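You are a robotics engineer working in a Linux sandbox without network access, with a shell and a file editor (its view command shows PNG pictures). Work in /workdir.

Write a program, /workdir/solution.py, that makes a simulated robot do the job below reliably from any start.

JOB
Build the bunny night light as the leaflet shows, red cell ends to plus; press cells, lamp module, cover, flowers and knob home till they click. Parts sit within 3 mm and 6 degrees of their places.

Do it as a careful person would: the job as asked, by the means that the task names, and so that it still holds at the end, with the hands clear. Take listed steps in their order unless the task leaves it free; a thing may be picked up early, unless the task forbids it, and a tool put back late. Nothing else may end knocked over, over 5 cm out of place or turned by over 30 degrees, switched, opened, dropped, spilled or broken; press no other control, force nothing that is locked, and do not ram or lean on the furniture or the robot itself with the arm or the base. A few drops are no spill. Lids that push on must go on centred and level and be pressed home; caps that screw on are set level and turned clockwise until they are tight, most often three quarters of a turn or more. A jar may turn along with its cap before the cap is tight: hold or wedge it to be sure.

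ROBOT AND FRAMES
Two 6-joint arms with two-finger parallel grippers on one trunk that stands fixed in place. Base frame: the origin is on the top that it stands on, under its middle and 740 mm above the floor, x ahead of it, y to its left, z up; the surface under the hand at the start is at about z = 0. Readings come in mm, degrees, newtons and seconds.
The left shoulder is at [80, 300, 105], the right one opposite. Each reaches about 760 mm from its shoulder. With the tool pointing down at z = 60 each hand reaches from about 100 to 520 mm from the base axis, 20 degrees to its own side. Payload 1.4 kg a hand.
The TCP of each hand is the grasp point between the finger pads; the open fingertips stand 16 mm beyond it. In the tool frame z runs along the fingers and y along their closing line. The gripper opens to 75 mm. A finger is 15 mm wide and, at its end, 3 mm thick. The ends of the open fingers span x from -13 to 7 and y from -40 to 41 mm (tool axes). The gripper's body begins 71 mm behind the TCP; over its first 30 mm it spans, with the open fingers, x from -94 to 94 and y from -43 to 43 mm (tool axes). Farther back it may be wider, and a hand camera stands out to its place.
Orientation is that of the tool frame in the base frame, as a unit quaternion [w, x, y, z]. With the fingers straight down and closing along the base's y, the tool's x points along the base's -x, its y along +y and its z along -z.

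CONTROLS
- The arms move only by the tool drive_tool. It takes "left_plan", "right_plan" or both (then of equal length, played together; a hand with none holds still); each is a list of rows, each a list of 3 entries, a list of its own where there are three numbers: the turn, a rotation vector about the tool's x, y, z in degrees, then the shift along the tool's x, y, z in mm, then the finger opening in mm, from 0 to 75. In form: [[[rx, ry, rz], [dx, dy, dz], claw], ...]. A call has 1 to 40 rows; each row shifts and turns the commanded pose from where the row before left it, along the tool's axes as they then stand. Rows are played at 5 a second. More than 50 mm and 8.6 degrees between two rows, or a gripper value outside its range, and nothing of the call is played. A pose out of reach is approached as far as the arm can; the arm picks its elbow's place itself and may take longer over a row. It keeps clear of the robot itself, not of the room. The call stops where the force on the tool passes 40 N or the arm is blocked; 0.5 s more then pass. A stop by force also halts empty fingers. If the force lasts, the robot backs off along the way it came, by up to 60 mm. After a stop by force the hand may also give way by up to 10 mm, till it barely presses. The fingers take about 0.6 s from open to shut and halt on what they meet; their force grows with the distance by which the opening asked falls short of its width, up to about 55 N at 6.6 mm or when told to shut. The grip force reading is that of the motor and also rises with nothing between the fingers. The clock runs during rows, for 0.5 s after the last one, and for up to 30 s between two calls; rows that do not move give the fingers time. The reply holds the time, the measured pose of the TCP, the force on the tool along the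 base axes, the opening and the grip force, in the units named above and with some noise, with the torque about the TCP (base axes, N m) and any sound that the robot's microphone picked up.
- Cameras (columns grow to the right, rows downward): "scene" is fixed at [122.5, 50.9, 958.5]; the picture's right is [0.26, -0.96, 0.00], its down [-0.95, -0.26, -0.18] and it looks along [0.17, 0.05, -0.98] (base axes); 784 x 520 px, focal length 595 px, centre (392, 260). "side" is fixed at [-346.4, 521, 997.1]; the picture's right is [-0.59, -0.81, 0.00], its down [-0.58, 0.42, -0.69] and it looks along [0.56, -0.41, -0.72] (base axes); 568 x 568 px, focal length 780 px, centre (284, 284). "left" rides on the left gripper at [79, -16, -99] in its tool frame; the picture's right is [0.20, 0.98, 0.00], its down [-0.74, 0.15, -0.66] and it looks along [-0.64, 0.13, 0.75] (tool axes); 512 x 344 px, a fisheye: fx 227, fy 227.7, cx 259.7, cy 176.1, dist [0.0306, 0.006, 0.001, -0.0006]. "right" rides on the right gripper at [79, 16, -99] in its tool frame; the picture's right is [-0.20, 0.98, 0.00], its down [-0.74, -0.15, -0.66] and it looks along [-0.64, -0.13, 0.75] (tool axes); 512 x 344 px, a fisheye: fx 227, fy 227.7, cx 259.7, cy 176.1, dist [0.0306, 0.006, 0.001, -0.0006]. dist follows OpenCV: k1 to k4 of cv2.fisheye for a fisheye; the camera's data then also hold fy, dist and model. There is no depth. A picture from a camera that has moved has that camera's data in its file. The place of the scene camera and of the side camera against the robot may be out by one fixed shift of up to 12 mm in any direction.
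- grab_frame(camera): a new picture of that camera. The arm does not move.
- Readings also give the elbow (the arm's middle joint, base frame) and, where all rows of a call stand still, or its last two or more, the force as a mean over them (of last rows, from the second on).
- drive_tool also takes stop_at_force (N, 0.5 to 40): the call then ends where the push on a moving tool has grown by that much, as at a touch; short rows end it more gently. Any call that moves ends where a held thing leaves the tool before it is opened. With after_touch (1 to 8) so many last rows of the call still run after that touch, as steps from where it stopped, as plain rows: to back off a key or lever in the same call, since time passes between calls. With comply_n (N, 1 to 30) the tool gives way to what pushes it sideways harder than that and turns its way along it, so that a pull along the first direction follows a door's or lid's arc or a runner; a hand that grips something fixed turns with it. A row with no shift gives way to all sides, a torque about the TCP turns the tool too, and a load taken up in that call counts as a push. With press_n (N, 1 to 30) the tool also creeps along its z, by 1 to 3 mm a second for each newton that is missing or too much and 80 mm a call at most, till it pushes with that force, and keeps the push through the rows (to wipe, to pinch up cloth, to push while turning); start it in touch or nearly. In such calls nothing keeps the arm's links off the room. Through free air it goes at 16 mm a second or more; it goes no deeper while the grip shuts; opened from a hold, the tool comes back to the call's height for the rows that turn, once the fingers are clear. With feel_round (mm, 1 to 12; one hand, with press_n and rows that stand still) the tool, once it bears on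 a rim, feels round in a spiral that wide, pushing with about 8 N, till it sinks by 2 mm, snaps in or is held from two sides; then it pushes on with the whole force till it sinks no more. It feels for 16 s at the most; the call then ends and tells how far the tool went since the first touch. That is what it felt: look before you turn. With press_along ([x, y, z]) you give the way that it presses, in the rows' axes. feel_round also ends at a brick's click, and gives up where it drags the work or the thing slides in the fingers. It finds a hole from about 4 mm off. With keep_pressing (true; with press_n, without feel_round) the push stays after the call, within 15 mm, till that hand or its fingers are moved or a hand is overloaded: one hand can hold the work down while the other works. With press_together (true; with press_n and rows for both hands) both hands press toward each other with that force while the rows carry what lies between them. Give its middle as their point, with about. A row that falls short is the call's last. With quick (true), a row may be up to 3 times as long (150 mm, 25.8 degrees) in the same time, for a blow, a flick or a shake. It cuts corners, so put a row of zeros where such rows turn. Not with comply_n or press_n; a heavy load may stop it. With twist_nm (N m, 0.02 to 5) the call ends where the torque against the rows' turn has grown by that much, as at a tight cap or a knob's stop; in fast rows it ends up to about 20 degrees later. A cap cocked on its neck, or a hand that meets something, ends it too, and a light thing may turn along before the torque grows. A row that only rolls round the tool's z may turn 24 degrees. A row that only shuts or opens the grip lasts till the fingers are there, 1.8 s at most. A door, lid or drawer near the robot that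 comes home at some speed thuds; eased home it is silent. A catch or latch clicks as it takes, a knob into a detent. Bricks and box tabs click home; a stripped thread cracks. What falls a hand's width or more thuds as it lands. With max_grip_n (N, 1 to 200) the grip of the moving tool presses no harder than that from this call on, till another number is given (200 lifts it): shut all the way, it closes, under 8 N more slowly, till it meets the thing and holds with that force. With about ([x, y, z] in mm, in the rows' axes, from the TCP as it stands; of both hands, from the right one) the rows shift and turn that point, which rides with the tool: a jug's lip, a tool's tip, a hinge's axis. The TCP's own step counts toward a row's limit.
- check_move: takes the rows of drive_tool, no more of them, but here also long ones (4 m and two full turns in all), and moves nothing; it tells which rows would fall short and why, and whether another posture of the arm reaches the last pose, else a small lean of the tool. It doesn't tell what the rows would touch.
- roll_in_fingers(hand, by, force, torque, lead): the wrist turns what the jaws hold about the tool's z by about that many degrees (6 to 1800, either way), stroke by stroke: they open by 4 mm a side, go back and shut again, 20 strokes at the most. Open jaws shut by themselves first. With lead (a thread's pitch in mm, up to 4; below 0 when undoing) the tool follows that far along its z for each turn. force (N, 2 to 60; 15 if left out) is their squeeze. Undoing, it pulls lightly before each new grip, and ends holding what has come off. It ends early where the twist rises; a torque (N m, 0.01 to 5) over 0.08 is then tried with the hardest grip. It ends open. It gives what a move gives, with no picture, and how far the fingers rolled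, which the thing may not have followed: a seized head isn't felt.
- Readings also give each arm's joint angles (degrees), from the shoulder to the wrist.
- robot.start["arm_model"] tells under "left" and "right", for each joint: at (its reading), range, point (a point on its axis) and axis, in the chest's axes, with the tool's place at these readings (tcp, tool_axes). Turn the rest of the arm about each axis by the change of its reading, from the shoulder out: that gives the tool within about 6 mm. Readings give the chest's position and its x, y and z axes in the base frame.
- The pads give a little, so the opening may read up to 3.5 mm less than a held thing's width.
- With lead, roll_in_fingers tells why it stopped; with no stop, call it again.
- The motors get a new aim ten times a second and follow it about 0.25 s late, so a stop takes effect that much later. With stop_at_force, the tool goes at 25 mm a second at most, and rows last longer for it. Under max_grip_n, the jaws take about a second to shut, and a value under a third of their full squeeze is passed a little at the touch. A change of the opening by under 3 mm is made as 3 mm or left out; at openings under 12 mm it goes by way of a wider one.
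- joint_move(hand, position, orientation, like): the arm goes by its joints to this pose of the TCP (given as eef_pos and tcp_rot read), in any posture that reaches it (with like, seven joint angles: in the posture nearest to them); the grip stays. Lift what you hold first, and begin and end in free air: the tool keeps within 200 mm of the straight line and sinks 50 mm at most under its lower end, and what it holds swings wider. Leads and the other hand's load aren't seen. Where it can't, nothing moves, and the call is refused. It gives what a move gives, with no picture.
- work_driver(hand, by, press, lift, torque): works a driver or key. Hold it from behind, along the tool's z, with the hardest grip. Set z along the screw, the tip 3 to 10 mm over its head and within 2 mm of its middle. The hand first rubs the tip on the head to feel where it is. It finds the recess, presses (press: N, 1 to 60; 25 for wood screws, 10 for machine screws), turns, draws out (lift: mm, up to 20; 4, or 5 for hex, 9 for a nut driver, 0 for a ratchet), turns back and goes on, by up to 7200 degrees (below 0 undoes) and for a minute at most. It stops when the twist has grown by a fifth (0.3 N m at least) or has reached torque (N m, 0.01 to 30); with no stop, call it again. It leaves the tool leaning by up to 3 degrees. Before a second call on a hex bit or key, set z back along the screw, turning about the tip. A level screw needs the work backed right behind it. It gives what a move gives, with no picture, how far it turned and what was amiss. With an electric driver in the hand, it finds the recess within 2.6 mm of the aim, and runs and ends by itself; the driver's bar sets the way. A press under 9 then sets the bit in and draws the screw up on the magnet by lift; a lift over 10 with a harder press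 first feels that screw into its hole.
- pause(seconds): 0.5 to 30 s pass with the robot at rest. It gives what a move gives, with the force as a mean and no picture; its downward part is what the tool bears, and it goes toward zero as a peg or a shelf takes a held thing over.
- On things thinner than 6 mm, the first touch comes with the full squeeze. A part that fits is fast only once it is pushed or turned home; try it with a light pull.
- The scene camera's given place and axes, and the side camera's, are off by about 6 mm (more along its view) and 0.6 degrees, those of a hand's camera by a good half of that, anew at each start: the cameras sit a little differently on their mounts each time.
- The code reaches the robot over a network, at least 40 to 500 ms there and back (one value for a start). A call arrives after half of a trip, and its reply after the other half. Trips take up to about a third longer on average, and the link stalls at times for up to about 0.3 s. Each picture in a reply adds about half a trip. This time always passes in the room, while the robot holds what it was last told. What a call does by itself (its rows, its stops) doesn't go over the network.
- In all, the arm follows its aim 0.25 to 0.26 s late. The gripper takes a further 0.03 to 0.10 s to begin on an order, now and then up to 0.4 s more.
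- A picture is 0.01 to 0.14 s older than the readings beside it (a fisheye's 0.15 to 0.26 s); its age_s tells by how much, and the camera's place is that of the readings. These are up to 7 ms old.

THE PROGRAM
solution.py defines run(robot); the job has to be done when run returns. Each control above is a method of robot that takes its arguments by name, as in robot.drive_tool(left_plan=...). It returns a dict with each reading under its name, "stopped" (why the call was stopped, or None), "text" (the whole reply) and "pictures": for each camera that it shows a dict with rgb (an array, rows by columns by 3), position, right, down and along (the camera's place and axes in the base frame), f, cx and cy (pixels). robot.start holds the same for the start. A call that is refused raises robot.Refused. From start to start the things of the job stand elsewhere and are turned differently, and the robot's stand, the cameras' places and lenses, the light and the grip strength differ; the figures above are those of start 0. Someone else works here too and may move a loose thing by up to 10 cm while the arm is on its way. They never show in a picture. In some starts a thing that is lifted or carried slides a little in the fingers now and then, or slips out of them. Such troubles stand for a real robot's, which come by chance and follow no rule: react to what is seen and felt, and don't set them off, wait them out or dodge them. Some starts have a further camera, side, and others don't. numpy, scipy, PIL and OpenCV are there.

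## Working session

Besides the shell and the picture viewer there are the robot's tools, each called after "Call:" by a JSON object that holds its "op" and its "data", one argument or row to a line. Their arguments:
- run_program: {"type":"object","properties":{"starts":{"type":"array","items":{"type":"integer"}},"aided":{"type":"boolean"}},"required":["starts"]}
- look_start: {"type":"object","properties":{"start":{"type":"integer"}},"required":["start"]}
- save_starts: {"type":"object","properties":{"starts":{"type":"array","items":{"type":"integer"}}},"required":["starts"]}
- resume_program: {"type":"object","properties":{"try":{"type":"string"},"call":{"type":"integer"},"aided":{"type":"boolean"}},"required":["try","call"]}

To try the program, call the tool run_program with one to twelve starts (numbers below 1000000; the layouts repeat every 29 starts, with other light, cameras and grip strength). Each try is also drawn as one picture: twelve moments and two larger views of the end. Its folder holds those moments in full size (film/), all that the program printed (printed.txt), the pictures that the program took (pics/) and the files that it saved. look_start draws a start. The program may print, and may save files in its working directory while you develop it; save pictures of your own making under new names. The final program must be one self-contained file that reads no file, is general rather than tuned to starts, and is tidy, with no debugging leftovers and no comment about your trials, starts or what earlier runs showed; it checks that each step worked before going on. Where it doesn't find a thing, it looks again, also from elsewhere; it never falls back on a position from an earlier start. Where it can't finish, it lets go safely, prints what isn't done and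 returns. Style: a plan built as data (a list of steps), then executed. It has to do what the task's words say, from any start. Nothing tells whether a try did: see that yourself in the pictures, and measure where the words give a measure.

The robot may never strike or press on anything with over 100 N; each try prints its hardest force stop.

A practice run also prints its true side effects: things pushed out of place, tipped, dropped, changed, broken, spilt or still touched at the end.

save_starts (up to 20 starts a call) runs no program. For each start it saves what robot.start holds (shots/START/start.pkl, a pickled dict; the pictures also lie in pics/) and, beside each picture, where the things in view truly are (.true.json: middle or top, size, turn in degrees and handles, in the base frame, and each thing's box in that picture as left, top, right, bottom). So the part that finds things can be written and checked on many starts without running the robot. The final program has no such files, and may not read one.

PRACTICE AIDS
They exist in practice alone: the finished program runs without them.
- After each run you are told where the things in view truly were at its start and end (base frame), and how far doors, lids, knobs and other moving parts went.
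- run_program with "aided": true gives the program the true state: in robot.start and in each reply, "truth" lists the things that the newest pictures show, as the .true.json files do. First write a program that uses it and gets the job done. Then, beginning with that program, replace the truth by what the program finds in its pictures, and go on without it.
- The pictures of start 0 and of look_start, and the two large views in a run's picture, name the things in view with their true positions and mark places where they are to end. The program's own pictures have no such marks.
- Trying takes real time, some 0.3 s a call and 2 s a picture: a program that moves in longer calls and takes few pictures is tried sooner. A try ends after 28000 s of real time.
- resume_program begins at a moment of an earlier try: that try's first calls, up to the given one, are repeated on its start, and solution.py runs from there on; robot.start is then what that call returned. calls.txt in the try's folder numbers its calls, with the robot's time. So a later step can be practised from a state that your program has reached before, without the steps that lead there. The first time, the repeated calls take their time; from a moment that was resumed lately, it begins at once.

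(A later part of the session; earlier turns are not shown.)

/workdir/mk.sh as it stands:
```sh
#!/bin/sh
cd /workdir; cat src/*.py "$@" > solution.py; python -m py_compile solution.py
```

```bash
cd /workdir && cat src/f_bench.py; cat dev/hook.py dev/hook2.py | head -170
```

```text
# ----------------------------------------------------------------------------
# Finding things: their look from above is swept over the picture of the table.
# ----------------------------------------------------------------------------

AREA = np.array([[-60.0, -560.0], [720.0, 560.0]])  # the corners of the part of the table that matters


class Thing(Body):
    def __init__(self, kind):
        super().__init__(None, np.eye(4))
        self.kind, self.name, self.solids = kind, kind.name, []
        self.add(kind.solids, np.eye(4))
        self.deck = {MAT: BOARD, TRAY: BOARD, BASE: PLATE}.get(kind, 0.0)  # the height at which others can stand on it
        self.parts = []  # (thing, pose in this one's frame) of what has been fitted to it
        self.astray = False  # it has left the place where it was first seen

    def add(self, solids, T):
        """Make these solids, at the pose T in its own frame, a part of the thing."""
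        self.solids = self.solids + [(apply(T, points), colour) for points, colour in solids]
        self.shape = Shape(self.solids, self.kind.plain)
        self.outer = self.shape.points[ConvexHull(self.shape.points).vertices]
        self.middle = (self.outer.min(0) + self.outer.max(0)) / 2
        self.radius = np.linalg.norm(self.outer - self.middle, axis=1).max()

    @property
    def sighted(self):
        return self.edges >= 12 and self.seen > self.kind.enough

    @property
    def hidden(self):
        return self.edges < max(15, self.radius)

    @property
    def may_lie(self):
        return self.astray or self.kind is BUNNY

    @property
    def top(self):
        return apply(self.T, self.outer)[:, 2].max()

    def rests(self):
        """The poses in which it may be on level ground, about the origin."""
        yield np.eye(4)
        for tilt, roll in self.kind.lying:
            T = turn(x=tilt) @ turn(z=roll)
            yield shift(*-apply(T, self.middle)[:2], -apply(T, self.outer)[:, 2].min()) @ T

    def off(self, T):
        """How far, on average, the thing's outer points are from where they would be at the pose T."""
        if not self.kind.period:
            T = T @ turn(z=yaw_of(inv(T) @ self.T))
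        return float(np.linalg.norm(apply(T, self.outer) - apply(self.T, self.outer), axis=1).mean())

    def covers(self, places, margin=0.0):
        """Whether these places lie under the thing."""
        sides = ConvexHull(apply(self.T, self.outer)[:, :2]).equations
        return (places[..., :2] @ sides[:, :2].T + sides[:, 2]).max(-1) < margin


def disc(cells):
    return cv2.getStructuringElement(cv2.MORPH_ELLIPSE, (2 * cells + 1,) * 2)


def grown(mask, cells):
    return cv2.dilate(mask.astype(np.uint8), disc(cells)) > 0


def grain(image):
    """How strongly an image changes at each place, and twice the direction in which it does, as a complex number."""
    slope = np.gradient(np.atleast_3d(image), axis=0) + 1j * np.gradient(np.atleast_3d(image), axis=1)
    return (slope ** 2).sum(-1)


def end_for_end(thing, T):
    return T @ pose(thing.middle) @ turn(x=180) @ pose(-thing.middle)


def wrong_way_round(view, thing):
    """Whether a thing whose ends look alike turns the other one to the camera: only its foot has a dark middle."""
    facing = thing.T[:3, 2] @ unit(view.T[:3, 3] - apply(thing.T, thing.middle))
    end = thing.T @ shift(z=2 * thing.middle[2] * (facing > 0))
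    rings = [view.project(apply(end, lathe([(radius, 0)]))) for radius in (1.8, thing.kind.rim)]
    middle, rim = (np.median(sample(view.tones, pixels)[:, 0]) for pixels in rings)
    shown = abs(facing) > 0.45 and view.shows(rings[1]).all() and sample(view.screened, rings[0] / 4).max() < 0.5
    return shown and (middle < rim - 0.4 if facing > 0 else middle > rim - 0.2)


def guesses(view, thing, rest, level, others, count):
    """The poses, each `rest` turned and shifted, that best show the thing's colours and outline among the others."""
    radius = np.linalg.norm(apply(rest, thing.outer)[:, :2], axis=1).max()
    cell = float(np.clip(radius / 13, 1.5, 4))
    n = int(radius / cell) + 6
    heights, which = thing.shape.from_above(rest, np.dstack(np.mgrid[-n:n + 1, -n:n + 1] * cell))
    grid = np.dstack(np.mgrid[60:AREA[1, 0]:cell, AREA[0, 1]:AREA[1, 1]:cell])
    tones = cv2.GaussianBlur(view.tones, (0, 0), max(0.3, 0.3 * cell * view.f[0] / view.T[2, 3]))
    explained = np.zeros(tones.shape[:2], np.uint8)
    for other in others:
        for pixel in Edges(view, other, others).pixels():
            cv2.circle(explained, pixel.round().astype(int).tolist(), 4, 1, -1)

    def at_height_of(mask):
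        pixels = view.project(np.dstack([grid, np.full(grid.shape[:2], level + np.median(heights[mask]))]))
        shown = view.shows(pixels) & (sample(view.screened, pixels / 4)[..., 0] < 0.5)
        return sample(tones, pixels), shown, sample(explained, pixels, cv2.INTER_NEAREST)[..., 0] == 0

    def swept(image, kernel, yaw):
        kernel = cv2.warpAffine(np.float32(kernel), cv2.getRotationMatrix2D((n, n), yaw, 1), kernel.shape)
        return cv2.filter2D(np.float32(image), -1, kernel, borderType=cv2.BORDER_CONSTANT)

    layers = []
    for colour in sorted({solid[3] for solid in thing.shape.solids}):
        mask = np.isin(which, [k for k, solid in enumerate(thing.shape.solids) if solid[3] == colour])
        if mask.sum() >= 6:
            seen, shown, _ = at_height_of(mask)
            around = grown(mask, 4) & ~grown(mask, 1)
            like = np.exp(-3 * unlike(seen, tone(np.array(colour, float)))) * shown
            layers.append((like, mask / mask.sum() - 0.5 * around / around.sum(), mask.sum() ** 0.25))
    seen, shown, new = at_height_of(grown(which < 0, 1) & (which >= 0))
    edges, rim = grain(seen) * shown * new, grain(cv2.GaussianBlur(np.float32(which >= 0), (0, 0), 0.8))
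    edges, rim = edges / (np.abs(edges) + 0.04 ** 2), rim / np.abs(rim).sum()

    period = thing.kind.period if abs(rest[2, 2]) > 0.99 else 360
    yaws = np.linspace(0, period, int(period * np.radians(radius / cell) / 3) + 1, endpoint=False)
    scores = []
    for yaw in yaws:
        turned = rim * np.exp(2j * np.radians(yaw))
        outline = swept(edges.real, turned.real, yaw) + swept(edges.imag, turned.imag, yaw)
        colours = sum(w * np.log(np.maximum(swept(like, kernel, yaw), 0) + 0.03) for like, kernel, w in layers)
        scores.append(np.exp(colours / sum(w for _, _, w in layers)) * (np.maximum(outline, 0) + 0.1))
    scores, found = np.array(scores), []
    for other in others:
        if thing.astray and other.deck:
            sights = view.project(np.dstack([grid, np.full(grid.shape[:2], level + apply(rest, thing.middle)[2])]))
            for part, seat in other.parts:
                if part.kind is thing.kind:
                    middle = apply(other.T @ seat, part.middle)
                    scores *= np.linalg.norm(view.on_level(sights, middle[2]) - middle, axis=-1) > 12
        elif (other.kind in BOARDS) == (thing.kind in BOARDS):
            scores *= ~other.covers(grid, 4)
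    for _ in range(count):
        k, i, j = np.unravel_index(scores.argmax(), scores.shape)
        found.append((shift(*grid[i, j], level) @ turn(z=yaws[k]) @ rest, scores[k, i, j]))
        alike = np.abs(wrap(yaws - yaws[k], period or 360)) < 40
        scores[alike] *= np.linalg.norm(grid - grid[i, j], axis=-1) > 0.7 * radius
    return found


# ----------------------------------------------------------------------------
# The bench: where everything stands, kept up to date from the pictures.
# ----------------------------------------------------------------------------

SAME = np.eye(6)
FLAT = np.array([3.0, 3.0, 0.15, 0.1, 0.1, 7.0])  # the doubt about a thing that has been spotted on level ground
VAGUE = np.array([40.0, 40.0, 0.15, 0.1, 0.1, 4.0])  # about a tall one
LYING = np.array([3.0, 3.0, 0.8, 4.0, 4.0, 8.0])  # about one that has fallen over
ASKEW = np.array([4.0, 4.0, 3.0, 8.0, 8.0, 8.0])  # about one that may lean
PERCHED = np.array([5.0, 5.0, 8.0, 11.0, 11.0, 8.0])  # and about one that has come down on the night light's parts
SLIDES = (([0.5, 0.2, 0.4, 0.3, 0.5, 0.5], 1.25),  # how a load may have moved between the pads, and how likely that is
          ([2.0, 0.3, 4.0, 0.5, 3.0, 1.5], 1.0),
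          ([4.0, 0.5, 5.0, 2.0, 14.0, 3.0], 0.85),
          ([3.0, 1.0, 4.0, 5.0, 14.0, 12.0], 0.7))


class Bench:
    def __init__(self, robot):
        self.robot, self.belief, self.standing = robot, Belief(), []
        self.arms = {side: Arm(robot, side, self.belief) for side in ("left", "right")}
        self.cameras = {name: Offsets(self.belief, [9, 9, 10, 0.5, 0.5, 0.5])
                        for name in ("scene", "side") if name in robot.start["pictures"]}
        for side, arm in self.arms.items():
            arm.find_fingers(robot.start["pictures"][side])

    def stand(self, thing, T, spread):
        """From now on the thing stands at T, give or take this spread."""
        thing.T = T
        self.belief.loosen(thing, spread, keep=0)
        if thing not in self.standing:
            self.standing.append(thing)

    def all(self, kind):
        return [thing for thing in self.standing if thing.kind is kind]

    def levels(self, places):
        """The height of the table, board or base at each place."""
        decks = [thing.deck * thing.covers(places) for thing in self.standing if thing.deck]
        return np.max(decks + [np.zeros(places.shape[:-1])], 0)

    def overview(self, camera):
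        """Take a picture with a fixed camera, and update that camera and the things in view from it."""
        view = View(self.robot.grab_frame(camera=camera)["pictures"][camera])
        view.T = view.prior = nudge(view.T, self.cameras[camera].value)
        view.screens = [(Shape([(points, None) for points in arm.hull()]), inv(view.T)) for arm in self.arms.values()]
        view.terms = {self.cameras[camera]: SAME}
        self.register(view)
        return view

    def look(self, arm):
        """Take a picture with the hand's camera, and update the arm, its grip and the things in view from it."""
        view = arm.view()
        if arm.load:
            self.check_grip(arm, view)
            view.screens.append((Shape([(points, None) for points, _ in arm.load.solids]), inv(arm.mount) @ arm.grip))
        self.register(view)
        return view

    def check_grip(self, arm, view):
        """See whether the load has slid or turned between the pads."""
        part, axes, outcomes = arm.load, np.kron(np.eye(2), arm.T[:3, :3]), []
        part.prior = arm.T @ arm.grip
        from_pads = lever(part.prior[:3, 3] - apply(arm.T, PADS)) @ axes
        for spread, favour in SLIDES:
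            spread, part.T = from_pads @ np.diag(spread) ** 2 @ from_pads.T, part.prior
            edges = Edges(view, part, [part], view.spacing)
            if len(edges.points) >= 12:
                part.T = nudge(part.T, likeliest([edges], spread, part.T[:3, 3], 1000))
                fit(view, [part], [part], [part], spread, (2, 1.5, 1.5))
                if part.sighted:
                    outcomes.append((part.merit * favour, part.T))
        if outcomes:
            part.T = max(outcomes, key=lambda outcome: outcome[0])[1]
            if part.off(part.prior) > 1.0:
                arm.grip = inv(arm.T) @ part.T

    def register(self, view):
        """Fit the camera and all that stands in its view to the picture, and learn from that."""
        for thing in self.standing:
            thing.prior, thing.seen, thing.edges = thing.T, 0.0, 0
            self.belief.loosen(thing, [0.1, 0.1, 0.01, 0.003, 0.003, 0.05])
        sets = [Edges(view, thing, self.standing, 2 * view.spacing)
                for thing in self.standing if thing.kind is not LEAFLET]
        sets = sorted((e for e in sets if len(e.points) >= 6), key=lambda e: -len(e.points))
        if not sets:
            return
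        shown, eye = [e.body for e in sets], view.T[:3, 3]
        spread = self.belief.spread(self.belief.link([view.terms] + [{thing: SAME} for thing in shown]))
        relative = np.c_[-SAME, lever(eye - shown[0].T[:3, 3])]
        doubt = 2 * relative @ spread[:12, :12] @ relative.T + np.diag([1.5, 1.5, 1.0, 0.2, 0.2, 0.2]) ** 2
        view.T = nudge(view.T, -likeliest(sets, doubt, eye, int(np.clip(25 * np.trace(doubt[:3, :3]), 500, 5000))))
        fit(view, self.standing, shown, [view] + shown, spread, (4, 3, 2))
        for thing in shown:
            if not thing.sighted:
                thing.T = thing.prior
        self.learn(view, [thing for thing in shown if thing.sighted])

    def learn(self, view, things):
        """Finish the fit of the camera and these things, and take it into the belief."""
        if not things:
            view.T = view.prior
            return
        link = self.belief.link([view.terms] + [{thing: SAME} for thing in things])
        information = fit(view, self.standing, things, [view] + things, self.belief.spread(link), (2, 1.5))
        change = np.concatenate([gap(x.prior, x.T) for x in [view] + things])
        for thing in things:
            thing.T = thing.prior
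        self.belief.learn(link, change, information)
        for x in [view] + self.standing:
            x.prior = x.T

    def footings(self, view, thing, T):
        """The ways in which a thing that was spotted at T may stand there, as (pose, spread, favour)."""
        if thing.kind in BOARDS + (LEAFLET,):
            return [(T, FLAT if thing.kind in BOARDS else VAGUE, 1.0)]
        middle, ways = apply(T, thing.middle), []
        if not fallen(T):
            T = pose(middle) @ turn(z=yaw_of(T)) @ pose(-thing.middle)
        low, sight = apply(T, thing.outer)[:, 2].min() if fallen(T) else T[2, 3], middle - view.T[:3, 3]
        for level in sorted({0.0} | {other.deck for other in self.standing if other is not thing}):
            there = pose(sight / sight[2] * (level - low)) @ T
            on = self.levels(apply(there, thing.outer)) == level
            if level:
                if self.levels(apply(there, thing.middle)) == level:
                    ways.append((there, LYING if fallen(T) else FLAT, 1.0))
                if on.any() and not on.all() and not thing.deck:
                    ways.append((there if fallen(T) else self.propped(thing, there, sight), ASKEW, 0.97))
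                if on.any() and level > BOARD:
                    ways.append((pose(sight / sight[2] * 10) @ there, PERCHED, 0.9))
            elif (on.any() or thing.deck) and (fallen(T) or not thing.kind.pegged):
                ways.append((there, LYING if fallen(T) else FLAT, 1.0))
        return ways

    def propped(self, thing, T, sight):
        """How a thing that is seen along this line at T stands, with part of its sole on a board."""
        sole = np.linspace(0, thing.outer[thing.outer[:, 2] < 0.5], 12).reshape(-1, 3)
        middle, flat = apply(T, thing.middle), turn(z=yaw_of(T))
        for _ in range(3):
            ground = apply(T, sole)
            ground[:, 2] = self.levels(ground)
            if np.ptp(ground[:, 2]) > PLATE:
                break
            planes = ConvexHull(np.vstack([ground, ground - UP]), qhull_options="QJ").equations
            planes = planes[planes[:, 2] > 0.05]
            heights = -(planes[:, :2] @ middle[:2] + planes[:, 3]) / planes[:, 2]
            normal = planes[heights.argmin(), :3]
            tilt = min(np.degrees(np.arccos(min(normal[2], 1))), 18)
            middle = middle + sight / sight[2] * (heights.min() + thing.middle[2] - middle[2])
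            T = pose(middle, rot(unit(np.cross(UP, normal)) * tilt)) @ flat @ pose(-thing.middle)
        return T

    def reconsider(self, thing, view):
        """Where a thing fits the picture poorly, try the other ways in which it may stand there."""
        if thing.seen < 0.8:
            leaning = [(thing.T, ASKEW, 0.9)] if thing.astray or tilt_of(thing.T) > 1 else []
            self.choose(thing, view, self.footings(view, thing, thing.T) + leaning, 1.15 * thing.merit)
        shaded = thing.kind.plain and norm(thing.T[:3, 3] - view.T[:3, 3]) < 170
        if thing.seen < (0.5 if shaded else 0.9 if view.dist is None else 0.8) and thing.may_lie:
            starts = [way for T in self.variants(view, thing) for way in self.footings(view, thing, T)]
            self.choose(thing, view, starts, 1.1 * thing.merit)
        if thing.astray and thing.kind.rim and thing.sighted and view.dist is not None and wrong_way_round(view, thing):
            self.stand(thing, end_for_end(thing, thing.T), LYING)

    def variants(self, view, thing):
        """The few poses about the thing's place, each a rest or its own pose turned, that best fit the picture."""
        middle, scored = apply(thing.T, thing.middle), []
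        others = [other for other in self.standing if other is not thing]
        shifts = np.pad(np.mgrid[-8:9, -8:9].reshape(2, -1).T, ((0, 0), (0, 4)))
        for rest, angle in itertools.product([thing.T, *thing.rests()], range(0, 360, 20)):
            if abs(rest[2, 2]) < 0.99 or angle < max(thing.kind.period, 1):
                T = turn(z=angle) @ rest
                body = Body(thing.shape, pose(middle - apply(T, thing.middle)) @ T)
                edges = Edges(view, body, others + [body], view.spacing)
                if len(edges.points) >= 12:
                    scores = edges.scan(shifts, middle, 80, 2.2) * len(edges.points) ** 0.2
                    scored.append((scores.max(), nudge(body.T, shifts[scores.argmax()])))
        return [T for _, T in sorted(scored, key=lambda pair: -pair[0])[:8]]

    def tryout(self, view, thing, T, spread):
        """Fit the thing, which is about at T, to the picture; gives the pose that the camera has in that fit."""
        bodies = [other for other in self.standing if other is not thing] + [thing]
        joint = np.zeros((12, 12))
        joint[:6, :6] = self.belief.spread(self.belief.link([view.terms]))
        about_middle = lever(T[:3, :3] @ -thing.middle)
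        joint[6:, 6:] = about_middle @ np.diag(spread) ** 2 @ about_middle.T
        thing.T, thing.prior, thing.seen, thing.edges = T, T, 0.0, 0
        edges = Edges(view, thing, bodies, view.spacing)
        if len(edges.points) >= 12:
            thing.T = nudge(T, likeliest([edges], joint[6:, 6:], T[:3, 3], 1500))
            fit(view, bodies, [thing], [view, thing], joint, (3, 2, 1.5))
        camera, view.T = view.T, view.prior
        return camera

    def choose(self, thing, view, starts, least=0.0):
        """Stand the thing where it fits best, from one of these (pose, spread, favour), if that beats `least`."""
        before, best = (thing.T, thing.seen, thing.edges), None
        for start, spread, favour in starts:
            if thing.kind.rim and start[:3, 2] @ before[0][:3, 2] < -0.7:
                start = end_for_end(thing, start)
            camera = self.tryout(view, thing, start, spread)
            points, sight = apply(thing.T, thing.outer), thing.T[:3, 3] - view.T[:3, 3]
            afloat = (points[:, 2] - self.levels(points)).min()
            if spread is ASKEW and afloat > 1.5:
                start, spread = pose(-afloat * sight / sight[2]) @ thing.T, LYING
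                camera = self.tryout(view, thing, start, spread)
            if thing.sighted and thing.seen > 0.5 and thing.merit * favour > least:
                least, best = thing.merit * favour, (start, spread, thing.T, camera)
        thing.T, thing.seen, thing.edges = before
        if best:
            start, spread, T, view.T = best
            self.stand(thing, start, spread * (8, 8, 1, 1, 1, 2))
            thing.prior, thing.T = start, T
            if thing.kind is not LEAFLET:
                self.learn(view, [thing])
            view.T = view.prior
        return best is not None

    def find(self, thing, view):
        """Search the whole picture for the thing, and stand it where it is; tells whether it was there."""
        rests = thing.rests() if thing.may_lie else [np.eye(4)]
        others = [other for other in self.standing if other is not thing]
        level = 0 if thing.kind in BOARDS + (LEAFLET,) else BOARD / 2
        spotted = [guess for rest in rests for guess in guesses(view, thing, rest, level, others, 4)]
        spotted.sort(key=lambda guess: -guess[1])
        likely, unlikely = [], []
        for T, score in spotted[:max(5, len(spotted) // 3)]:
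            if score > 0.02:
                starts = unlikely if score < 0.6 * spotted[0][1] else likely
                starts += [(T, spread, favour * score ** 0.3) for T, spread, favour in self.footings(view, thing, T)]
        found = self.choose(thing, view, likely) or self.choose(thing, view, unlikely)
        if found and thing.may_lie:
            self.reconsider(thing, view)
        return found
import pickle,time
np.set_printoptions(precision=1,suppress=True,linewidth=170)
LOG={'views':[],'calls':[]}
class Spy:
    def __init__(s,robot):
        s.rb=robot;s.start=robot.start;s.Refused=robot.Refused;s.truth={};s.n=0;s.t=robot.start.get('t',0);s.upd(robot.start);s.last=robot.start
    def upd(s,r):
        if r.get('truth'):
            s.now=r['truth']
            for n in {t['name'] for t in r['truth']}: s.truth[n]=[t for t in r['truth'] if t['name']==n]
    def __getattr__(s,name):
        def f(**k):
            r=getattr(s.rb,name)(**k);s.upd(r);s.n+=1;s.t=r.get('t',s.t)
            if name!='grab_frame':
                s.last=r
                ex=[l for l in r['text'].split('\n') if not l.startswith(('left_','right_','chest','t:')) and 'joints allow' not in l and 'stops so far' not in l]
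                if ex:print('  !!',s.n,s.t,[e[:200] for e in ex])
            else: s.pic=r['pictures'][k['camera']];s.cam=k['camera']
            return r
        return f
def dump(): pickle.dump(LOG,open('shots.pkl','wb'))
def tool(p,yaw=0,tilt=0): return pose(p)@turn(z=yaw)@turn(y=-tilt)@DOWN
import traceback
TN={'base':'night light base','cell':'battery cell','lamp module':'lamp module','cover':'green lamp cover','flower':'pink flower peg','knob':'wooden dimmer knob','diffuser':'yellow diffuser','bunny':'hollow bunny shade','cover board':'night light cover board','fittings board':'night light fittings board','leaflet':'night light leaflet'}
CEN={'base':(0,0,29),'cell':(0,0,7),'lamp module':(0,0,16),'cover':(0,0,23),'flower':(0,0,7),'knob':(0,0,8.5),'diffuser':(0,0,17.5),'bunny':(-9.85,-.35,38.5),'cover board':(0,0,4.5),'fittings board':(0,0,6),'leaflet':(0,20,133)}
LF=open('log.txt','w');SP=[None]
def log(*a):print(f'{SP[0].n:3d} {SP[0].t:6.1f}',*a,file=LF,flush=True)
_print=print
def print(*a,**k):
    if 'file' in k:return _print(*a,**k)
    log('>>',*a)
    if not str(a[0]).startswith('  !!'):_print(f'[{SP[0].n}]',*a)
def trux(name,p):
    c=SP[0].truth.get(TN[name]);return min(c,key=lambda t:norm(np.array(t['centre'])-p)) if c else None
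def est(th,T=None):
    T=th.T if T is None else T;p=apply(T,CEN[th.name]);x=trux(th.name,p)
    return f'{th.name} {p} y{yaw_of(T):.0f} t{tilt_of(T):.0f}'+(f" TRUE {np.int_(x['centre'])} y{x['yaw']:.0f} t{x['tilt']}" if x else '')
def helderr(b,arm):
    T=arm.T@arm.grip;p=apply(T,CEN[arm.load.name]);x=trux(arm.load.name,p)
    if not x:return ''
    d=[(np.array(trux(t.name,c)['centre'])-c,1/(norm(c-p)+30)**2) for t in b.standing if t.kind in(BASE,MAT,TRAY) for c in [apply(t.T,CEN[t.name])]];d=[(a,w) for a,w in d if norm(a)<12]
    e=x['centre']-p-sum(a*w for a,w in d)/(sum(w for a,w in d)+1e-12);per=arm.load.kind.period
    return f" ERR {e@arm.T[:3,:3]} y{wrap(x['yaw']-yaw_of(T),per) if per else 0:.0f} t{tilt_of(T):.0f}/{x['tilt']}"
def wrapm(cls,name,after=None,before=None):
    f=getattr(cls,name)
    def g(s,*a,**k):
        c=before(s,*a) if before else None
        r=f(s,*a,**k)
        if after:after(s,r,c,*a)
        return r
    setattr(cls,name,g)
def snap(b,v,arm=None):
    pic=dict(b.robot.pic);pic['rgb']=cv2.imencode('.jpg',pic['rgb'][...,:3],[cv2.IMWRITE_JPEG_QUALITY,98,cv2.IMWRITE_JPEG_SAMPLING_FACTOR,cv2.IMWRITE_JPEG_SAMPLING_FACTOR_444])[1]
    LOG['views'].append(dict(n=b.robot.n,cam=b.robot.cam,pic=pic,T=v.T,things=[(t.name,t.T,t.seen,t.edges,t.solids if t.kind is BASE else None) for t in b.standing],truth=getattr(b.robot,'now',None),
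       arms={h:dict(T=a.T,q=a.q,width=a.width,mount=a.mount,load=a.load and a.load.name,grip=a.grip) for h,a in b.arms.items()}))
def seenl(b):return ' '.join(f"{'mat' if t.kind is MAT else t.name[:4]}{t.seen*100:.0f}" for t in b.standing if t.edges>=12)
def a_look(b,v,c,arm):
    snap(b,v,arm);g=f' GRIP {gap(c[1],arm.grip)}' if arm.load and c[1] is not arm.grip else ''
    log(f"  look#{len(LOG['views'])-1} {arm.side[0]} j",gap(c[0],arm.T)[:3],seenl(b),(f'| held {arm.load.seen:.2f}/{arm.load.edges}'+helderr(b,arm) if arm.load else '')+g)
wrapm(Bench,'look',a_look,lambda b,arm:(arm.T,arm.grip))
wrapm(Bench,'overview',lambda b,v,c,cam:(snap(b,v),log(f"  {cam}#{len(LOG['views'])-1}",seenl(b))))
wrapm(Bench,'find',lambda b,r,c,th,*a:r or log('  find',th.name+' NONE'))
wrapm(Bench,'choose',lambda b,r,c,th,*a:r and log('  find',est(th)+f' seen {th.seen:.2f}'))
wrapm(Builder,'pick',lambda b,r,c,part,way:log('  picked w',way.arm.width,'grip err',gap(inv(way.hold),way.arm.grip)) if r else log('  REPLAN'),
      lambda b,part,way:log('PICK',way.arm.side,f'effort {way.effort:.0f} tool {(part.T@way.hold)[:3,2]}',est(part)))
wrapm(Builder,'insert',None,lambda b,arm,seat,*a:(setattr(b,'seat_',seat),log('INSERT',est(b.base))))
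def rel(b,arm):
    if not hasattr(b,'seat_') or not arm.load:return ''
    P=arm.T@arm.grip;g=gap(b.base.T@b.seat_,P);return f"off {g[:3]} ang {g[3:]} F {b.robot.last[arm.side+'_force']} w {arm.width}"
wrapm(Builder,'rest_on',lambda b,r,c,arm,*a:log(f'  rest {r:.1f}',rel(b,arm)))
wrapm(Builder,'press',lambda b,r,c,arm,*a:log('  press',arm.clicks>c,rel(b,arm)),lambda b,arm,*a:arm.clicks)
wrapm(Builder,'set_down',None,lambda b,arm,spot:log('SET DOWN',*((spot[:3,3],round(tilt_of(spot))) if spot is not None else ())))
def a_fit(b,r,c,step,whim):
    th=Thing(step.kind);log('DONE',est(th,b.base.T@b.seat_),'|',est(b.base))
wrapm(Builder,'fit_part',a_fit)
def _ids():return {n:o for n,o in globals().items() if isinstance(o,Kind) or (isinstance(o,type) and o.__module__==Kind.__module__)}|{'robot':SP[0]}
def save(b):
    ids={id(o):n for n,o in _ids().items()}
    class P(pickle.Pickler):
        def persistent_id(s,o):return ids.get(id(o))
    P(open(f'state{SP[0].n}.pkl','wb')).dump((b,SP[0].n,SP[0].truth))
def load(path):
    ids=_ids()
    class U(pickle.Unpickler):
        def persistent_load(s,n):return ids[n]
    b,SP[0].n,SP[0].truth=U(open('/workdir/runs/'+path,'rb')).load();return b
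_run=run
def run(robot):
    SP[0]=Spy(robot)
    try:_run(SP[0])
    except Exception:_print('CRASH',''.join([l for l in traceback.format_exc().splitlines(True) if '~~' not in l and '^^' not in l][-7:]))
    finally:log('cpu',time.process_time());dump()
wrapm(Builder,'let_go',None,lambda b,arm,*a:log('  let go',rel(b,arm)))
```

```bash
cd /workdir && ./mk.sh dev/hook.py dev/hook2.py && cat src/b_models.py | sed -n 1,185p
```

```text
# ----------------------------------------------------------------------------
# The kit. A thing's origin is the middle of the face that it stands on.
# ----------------------------------------------------------------------------

WHITE, BLACK, STEEL, WOOD = (220, 220, 219), (52, 55, 60), (190, 190, 194), (190, 165, 127)
RED, BLUE, PINK, GOLD = (205, 62, 58), (75, 105, 145), (220, 141, 172), (222, 190, 100)
GREEN, DARK_GREEN, STALK, SHADOW = (92, 138, 86), (35, 100, 57), (42, 105, 55), (12, 26, 5)

PLATE = 14.0  # the height of the base's plate
DECK = 32.0  # the height of the cover's top
NECK = 45.5  # and of its neck
BOARD = 9.0  # the height of the boards that the parts come on
HOLDERS = (31.0, -31.0)
SHAFT = (48.0, -34.2)
FLOWER_HOLES = ((-52.0, -36.1), (-19.0, -43.2), (14.0, -43.2))


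def base_solids():
    solids = []
    for y in HOLDERS:
        wide = (y - 10.4, y + 10.4)
        solids += [(box((-29.8, 29.8), wide, (0, 4)), BLACK),
                   (box((-48.9, -39.9), (y - 1.1, y + 1.1), (0, 0.2)), BLACK)]
        for s in (-1, 1):
            solids.append((box((s * 26.05, s * 29.8), wide, (0, 16)), BLACK))
            solids += [(box((s * 16.2, s * 21.9), (y + t * 7.6, y + t * 10.25), (0, 11)), BLACK) for t in (-1, 1)]
    for x, y in ((44.5, 31.1), (36.9, -46.75)):
        solids += [(box((x - a, x + a), (y - b, y + b), (0, 0.2)), RED) for a, b in ((4.5, 1.1), (1.1, 4.5))]
    solids += [(stroke((-34.15, 0), end, 1.3, 0.5, 0.8), BLACK) for end in ((-30.3, 25), (-30.3, -25), (-12, 0))]
    solids += [(stroke((37.2, 20), (36.2, -18), 1.3, 0.5, 0.8), RED),
               (box((-12.8, 12.8), (-9.3, 9.3), (0, 9.7)), BLACK),
               (box((-6.7, 6.7), (-6.7, 6.7), (0, 11.6)) + (*SHAFT, 0), BLUE),
               (rod(2.8, 11.6, 44, *SHAFT, n=12), STEEL),
               (slab(75, 60, 16, -PLATE, 0), WHITE)]
    return [(points + (0, 0, PLATE), colour) for points, colour in solids]


def cover_solids():
    holes = [(rod(3.4, DECK, DECK + 0.05, x, y, 16), SHADOW) for x, y in FLOWER_HOLES]
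    return holes + [(rod(5.6, DECK, DECK + 0.05, *SHAFT, n=16), SHADOW), (slab(74, 59, 14.4, 0, DECK), GREEN),
                    (rod(19.7, DECK, NECK), GREEN), (rod(13.65, NECK, NECK + 0.05), SHADOW)]


def cell_solids():
    parts = ((6.8, -24.8, 8.9, 24, BLACK), (6.8, 8.9, 23.7, 24, RED), (2.6, 23.7, 25, 12, STEEL))
    return [(rod(r, a, b, n=n)[:, [2, 0, 1]] + (0, 0, 7), colour) for r, a, b, n, colour in parts]


def lamp_solids():
    return [(box((-13, 13), (-9.4, 9.4), (0, 2.4)), DARK_GREEN), (rod(8.1, 2.4, 29.8), WHITE),
            (egg((0, 0, 32.5), (5.0, 5.0, 5.7), n=100), GOLD), (box((-7.8, 7.8), (-4.6, 4.6), (-7.3, 0)), BLACK)]


def flower_solids():
    petals = [(rod(4.1, 12, 19.5, 6.9 * np.cos(a), 6.9 * np.sin(a), 12), PINK) for a in np.arange(6) * np.pi / 3]
    stalk = (((3.4, 12), (3.4, 3.8)), ((3.4, 3.8), (5.6, 0)), ((2.9, 0), (2.9, -5.2), (1.9, -6.4)))
    return (petals + [(rod(7, 12, 19.5, n=12), PINK), (lathe([(3.7, 19.5), (2.9, 21.2), (1.1, 22.3)], n=12), GOLD)]
            + [(lathe(profile, n=12), STALK) for profile in stalk])


def knob_solids():
    return [(lathe([(10.9, 0), (10.9, 13.4), (9.6, 16.7)]), (210, 188, 150)),
            (rod(3.5, -0.05, 0, n=12), (120, 104, 80))]


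def diffuser_solids():
    return [(lathe([(12.9, 0), (12.9, 31.7), (11.3, 34.5)]), (215, 205, 130))]


def bunny_solids():
    """Its origin is the middle of the hollow in its sole."""
    hollow = (0.2, -0.5, 0)
    body = np.vstack([egg((-3.3, 0.1, 13.1), (28.6, 22.2, 25.3), (-4, -27, 13), 200),
                      lathe([(1, 0)]) * (22.2, 18.2, 1) + (-2.7, 0, 0)])
    limbs = (((-26.1, -0.6, 39.4), (19.6, 17.9, 16.3), (0, -14, 4)),  # head
             ((19.9, 3.3, 17.6), (7.9, 8.0, 8.1), (0, 0, 0)),  # tail
             ((-11.2, -2.9, 62.2), (8.6, 6.5, 15.1), (1, -1, 9)),  # ears
             ((-6.5, 5.8, 58.8), (5.2, 8.4, 9.2), (7, 32, -23)),
             ((0.9, 2.2, 61.2), (7.6, 11.6, 2.0), (0, 34, 33)),
             ((-21.1, 13.3, 5.1), (13.2, 8.2, 8.3), (-2, -7, -8)),  # feet
             ((-20.1, -13.8, 4.2), (14.7, 9.2, 8.7), (-15, -2, 14)),
             ((-27.5, 7.1, 18.5), (8.0, 4.4, 4.4), (0, 0, 0)),  # paws
             ((-28.7, -10.0, 17.0), (7.4, 3.4, 5.0), (0, 0, 0)))
    fur = [body] + [egg(*limb, int(8 * max(limb[1]))) for limb in limbs]
    spots = (((-37.0, 12.5, 43.5), 2.5, (25, 25, 25)), ((-37.2, -13.7, 43.5), 2.5, (25, 25, 25)),
             ((-45.7, -1.1, 38.9), 2.0, (205, 95, 115)))
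    solids = ([(np.maximum(points, (-np.inf, -np.inf, 0)), (200, 200, 200)) for points in fur]
              + [(egg(centre, radius, n=30), colour) for centre, radius, colour in spots])
    return [(points - hollow, colour) for points, colour in solids]


def leaflet_solids():
    return [(apply(shift(y=-76) @ turn(x=60), box((-211, 211), (0, 306), (0, 1))), (190, 190, 190))]


def finger_solids(opening):
    """Both fingers, in the tool's frame."""
    cuts = ((16, -5, 6, 0, 2.4), (-9.2, -27.5, 5.8, 0.6, 7.2), (-45, -54.4, 5.6, 2.2, 22.2))
    return [(np.vstack([box((far, near), (s * (opening / 2 + inner), s * (opening / 2 + outer)), (z,))
                        for z, far, near, inner, outer in pair]), (34, 34, 34))
            for s in (-1, 1) for pair in zip(cuts, cuts[1:])]


@dataclass(frozen=True)
class Pinch:
    """Where a thing can be held."""
    point: tuple  # between the pads
    width: float
    past: float = 5.0  # how far the fingertips go past that point
    sides: tuple = tuple(range(0, 360, 15))  # the turns that the hand may have
    rises: tuple = (0, 2.5)  # by how much the fingers may stay short
    makeshift: bool = False  # it will do for carrying the thing, not for fitting it

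    @property
    def openings(self):
        """A roomy opening, and one for tight corners."""
        return min(75.0, 1.2 * self.width + 16), self.width + 8

    @functools.lru_cache(maxsize=None)
    def hold(self, rise, side, lean):
        """The tool's pose in the thing's frame."""
        return shift(*self.point) @ turn(z=side) @ turn(y=180 - lean) @ shift(z=self.past - rise - 16)


@dataclass(eq=False)
class Kind:
    """What is known of one kind of thing: how it looks, where it is held, and how it goes into its place."""
    name: str
    solids: list
    period: float = 360.0  # it is the same after this turn; 0: it is round
    plain: bool = False  # its shading shows no edges
    enough: float = 0.45  # it is there if this share of its edges is seen
    lying: tuple = ()  # the ways, each a tilt and a roll, in which it lies when it has fallen over
    topples: tuple = ()  # the same for ways in which it can be let go, to topple onto a handier side
    pegged: bool = False  # it stands only in a hole
    rim: float = 0.0  # where its ends look alike: the radius of the rim round the hollow in its foot
    pinches: tuple = ()  # the best one first
    squeeze: float = 200.0
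    clear: float = 0.0  # this far above its place it is free of the night light,
    entry: float = 0.0  # this far above it it meets its seat,
    sunk: float = 2.5  # and under this height it has found its way in
    play: float = 0.5  # it finds that way from about this far off
    dip: float = 0.0  # it goes in edge first, tilted by this much
    clicks: bool = True
    loose: bool = False  # its seat doesn't centre it

    def spins(self):
        """The turns that leave it as it was."""
        return np.array([turn(z=angle) for angle in np.arange(0, 360, self.period or 30)])


MAT = Kind("cover board", [(slab(95, 120, 8, 0, BOARD), WOOD)], period=180, enough=0.55)
TRAY = Kind("fittings board", [(slab(100, 110, 8, 0, BOARD), WOOD)], period=180, enough=0.55)
BOARDS = (MAT, TRAY)
LEAFLET = Kind("leaflet", leaflet_solids(), plain=True)
BASE = Kind("base", base_solids(), enough=0.55)
CELL = Kind("cell", cell_solids(),
            pinches=(Pinch((0, 0, 7), 13.5, 4.5, (0, 180)), Pinch((0, 0, 7), 50, 4.5, (90, -90), makeshift=True),
                     *(Pinch((x, 0, 7), 13.5, 4.5, (0, 180), makeshift=True) for x in (-16, 16))),
            clear=20, entry=8, sunk=7.5, play=0.8)
LAMP = Kind("lamp module", lamp_solids(), period=180, pegged=True,
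            lying=((92.5, 0), (100, 90)), topples=((95, 42), (95, -42)),
            pinches=(Pinch((0, 0, 20), 15.5, 6),), clear=12, entry=7, sunk=9, play=1)
COVER = Kind("cover", cover_solids(), enough=0.55, pinches=(Pinch((0, 0, 39), 39.5),), clear=56, entry=7, sunk=6)
FLOWER = Kind("flower", flower_solids(), period=60, pegged=True,
              lying=((67, 0), (67, 15), (67, 30), (67, 45), (90, 15), (90, 45), (152, 0), (180, 0)),
              topples=((105, 0),),
              pinches=(*(Pinch((0, 0, 16), 21, 7, tuple(range(first, 360, 60)), (0, 2.5, 5)) for first in (0, 30)),
                       Pinch((0, 0, 1), 11, makeshift=True)),
              clear=12, entry=7, sunk=8.5, play=1.1)
KNOB = Kind("knob", knob_solids(), period=0, enough=0.38, lying=((90, 0), (180, 0)), topples=((110, 0),), rim=6.5,
            pinches=(Pinch((0, 0, 10), 21.5),), clear=16, entry=11, sunk=8.6)
DIFFUSER = Kind("diffuser", diffuser_solids(), period=0, plain=True, enough=0.38,
                lying=((90, 0), (180, 0)), topples=((110, 0), (125, 0)), rim=11.7,
                pinches=(Pinch((0, 0, 24), 25.5, 7, rises=(0, 2.5, 5)),),
                squeeze=30, clear=22, entry=13.5, dip=12, clicks=False)
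FLANKS = (0, 180, 15, -15, 195, 165)  # in all but the first two, it may turn a little as the fingers close
BUNNY = Kind("bunny", bunny_solids(), plain=True, lying=((99, 7), (99, 173)),
             pinches=(*(Pinch((-2, 0.2, 16), 44, 7, sides, (0, 3, 6)) for sides in (FLANKS[:2], FLANKS[2:])),
                      Pinch((-5, 0, 12), 61, 6, (90, -90), makeshift=True),
                      Pinch((-26, -0.6, 39.4), 36, 7, FLANKS, makeshift=True)),
             squeeze=22, clear=32, entry=21, play=1.5, clicks=False, loose=True)
```

Call:
{"op": "run_program", "data": {
  "starts": [267,270],
  "aided": true
}}

```text
start 267: the program ran to its end; ended at 726 s after 266 calls; force stops 0; side effects: none; picture: runs/053_start267/film.png
truly, at the start (base frame, mm): night light base middle [302.0, 78.0, 29.0], turned -128.0 degrees; yellow diffuser middle [174.0, -158.0, 27.0], turned -126.0 degrees; hollow bunny shade middle [312.0, 249.0, 43.0], turned 160.0 degrees; battery cell middle [173.0, -30.0, 16.0], turned -128.0 degrees; battery cell middle [208.0, -58.0, 16.0], turned -128.0 degrees; lamp module middle [126.0, -114.0, 25.0], turned -128.0 degrees; green lamp cover middle [514.0, 185.0, 32.0], turned -131.0 degrees; wooden dimmer knob middle [228.0, -118.0, 18.0], turned -128.0 degrees; pink flower peg middle [296.0, -121.0, 16.0], turned -128.0 degrees; pink flower peg middle [262.0, -164.0, 16.0], turned -128.0 degrees; pink flower peg middle [228.0, -207.0, 16.0], turned -128.0 degrees; night light cover board middle [477.0, 218.0, 5.0], turned -131.0 degrees; night light fittings board middle [198.0, -120.0, 6.0], turned -128.0 degrees; night light leaflet middle [533.0, -137.0, 133.0], turned -126.0 degrees
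truly, at the end (base frame, mm): night light base middle [302.0, 78.0, 29.0], turned -128.0 degrees; yellow diffuser middle [303.0, 79.0, 64.0], turned 22.0 degrees; hollow bunny shade middle [309.0, 86.0, 98.0], turned -130.0 degrees; battery cell middle [326.0, 59.0, 25.0], turned -128.0 degrees; battery cell middle [277.0, 97.0, 25.0], turned -128.0 degrees; lamp module middle [302.0, 78.0, 39.0], turned -130.0 degrees; green lamp cover middle [302.0, 78.0, 37.0], turned -128.0 degrees; wooden dimmer knob middle [245.0, 61.0, 56.0], turned -136.0 degrees; pink flower peg middle [305.0, 141.0, 53.0], turned 111.0 degrees; pink flower peg middle [280.0, 120.0, 53.0], turned -128.0 degrees; pink flower peg middle [259.0, 94.0, 53.0], turned 51.0 degrees; night light fittings board middle [198.0, -120.0, 6.0], turned -128.0 degrees; night light cover board middle [477.0, 218.0, 5.0], turned -131.0 degrees
[135] third flower: the flower slipped out of the fingers
[193] diffuser: the diffuser is not where it was
[266] The night light is built.

start 270: the program ran to its end; ended at 175 s after 58 calls; force stops 0; side effects: none; picture: runs/053_start270/film.png
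truly, at the start (base frame, mm): night light base middle [293.0, 50.0, 29.0], turned -81.0 degrees; yellow diffuser middle [360.0, -199.0, 27.0], turned -85.0 degrees; hollow bunny shade middle [258.0, 243.0, 47.0], turned -83.0 degrees; battery cell middle [274.0, -104.0, 16.0], turned -86.0 degrees; battery cell middle [319.0, -101.0, 16.0], turned -86.0 degrees; lamp module middle [295.0, -198.0, 25.0], turned -86.0 degrees; green lamp cover middle [396.0, 243.0, 32.0], turned 97.0 degrees; wooden dimmer knob middle [373.0, -133.0, 18.0], turned -86.0 degrees; pink flower peg middle [427.0, -89.0, 16.0], turned -86.0 degrees; pink flower peg middle [430.0, -144.0, 16.0], turned -86.0 degrees; pink flower peg middle [434.0, -199.0, 16.0], turned -86.0 degrees; night light cover board middle [341.0, 276.0, 5.0], turned -88.0 degrees; night light fittings board middle [353.0, -154.0, 6.0], turned -86.0 degrees; night light leaflet middle [588.0, -4.0, 133.0], turned -87.0 degrees
truly, at the end (base frame, mm): night light base middle [293.0, 50.0, 29.0], turned -81.0 degrees; yellow diffuser middle [360.0, -199.0, 27.0], turned -85.0 degrees; hollow bunny shade middle [258.0, 243.0, 47.0], turned -83.0 degrees; battery cell middle [274.0, -104.0, 16.0], turned -86.0 degrees; battery cell middle [319.0, -101.0, 16.0], turned -86.0 degrees; lamp module middle [295.0, -198.0, 25.0], turned -86.0 degrees; green lamp cover middle [396.0, 243.0, 32.0], turned 97.0 degrees; wooden dimmer knob middle [373.0, -133.0, 18.0], turned -86.0 degrees; pink flower peg middle [427.0, -89.0, 16.0], turned -86.0 degrees; pink flower peg middle [430.0, -144.0, 16.0], turned -86.0 degrees; pink flower peg middle [434.0, -199.0, 16.0], turned -86.0 degrees; night light cover board middle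 [341.0, 276.0, 5.0], turned -88.0 degrees; night light fittings board middle [353.0, -154.0, 6.0], turned -86.0 degrees
[5] first cell: neither arm can bring the cell to its place
[9] first cell: neither arm can bring the cell to its place
[13] first cell: neither arm can bring the cell to its place
[17] first cell: neither arm can bring the cell to its place
[21] first cell: neither arm can bring the cell to its place
[25] first cell: neither arm can bring the cell to its place
[29] first cell: neither arm can bring the cell to its place
[33] first cell: neither arm can bring the cell to its place
[37] first cell: neither arm can bring the cell to its place
[41] first cell: neither arm can bring the cell to its place
[45] first cell: neither arm can bring the cell to its place
[49] first cell: neither arm can bring the cell to its place
[53] first cell: neither arm can bring the cell to its place
[57] first cell: neither arm can bring the cell to its place
[58] Not done: first cell, second cell, lamp module, cover, first flower, second flower, third flower, knob, diffuser, bunny
```

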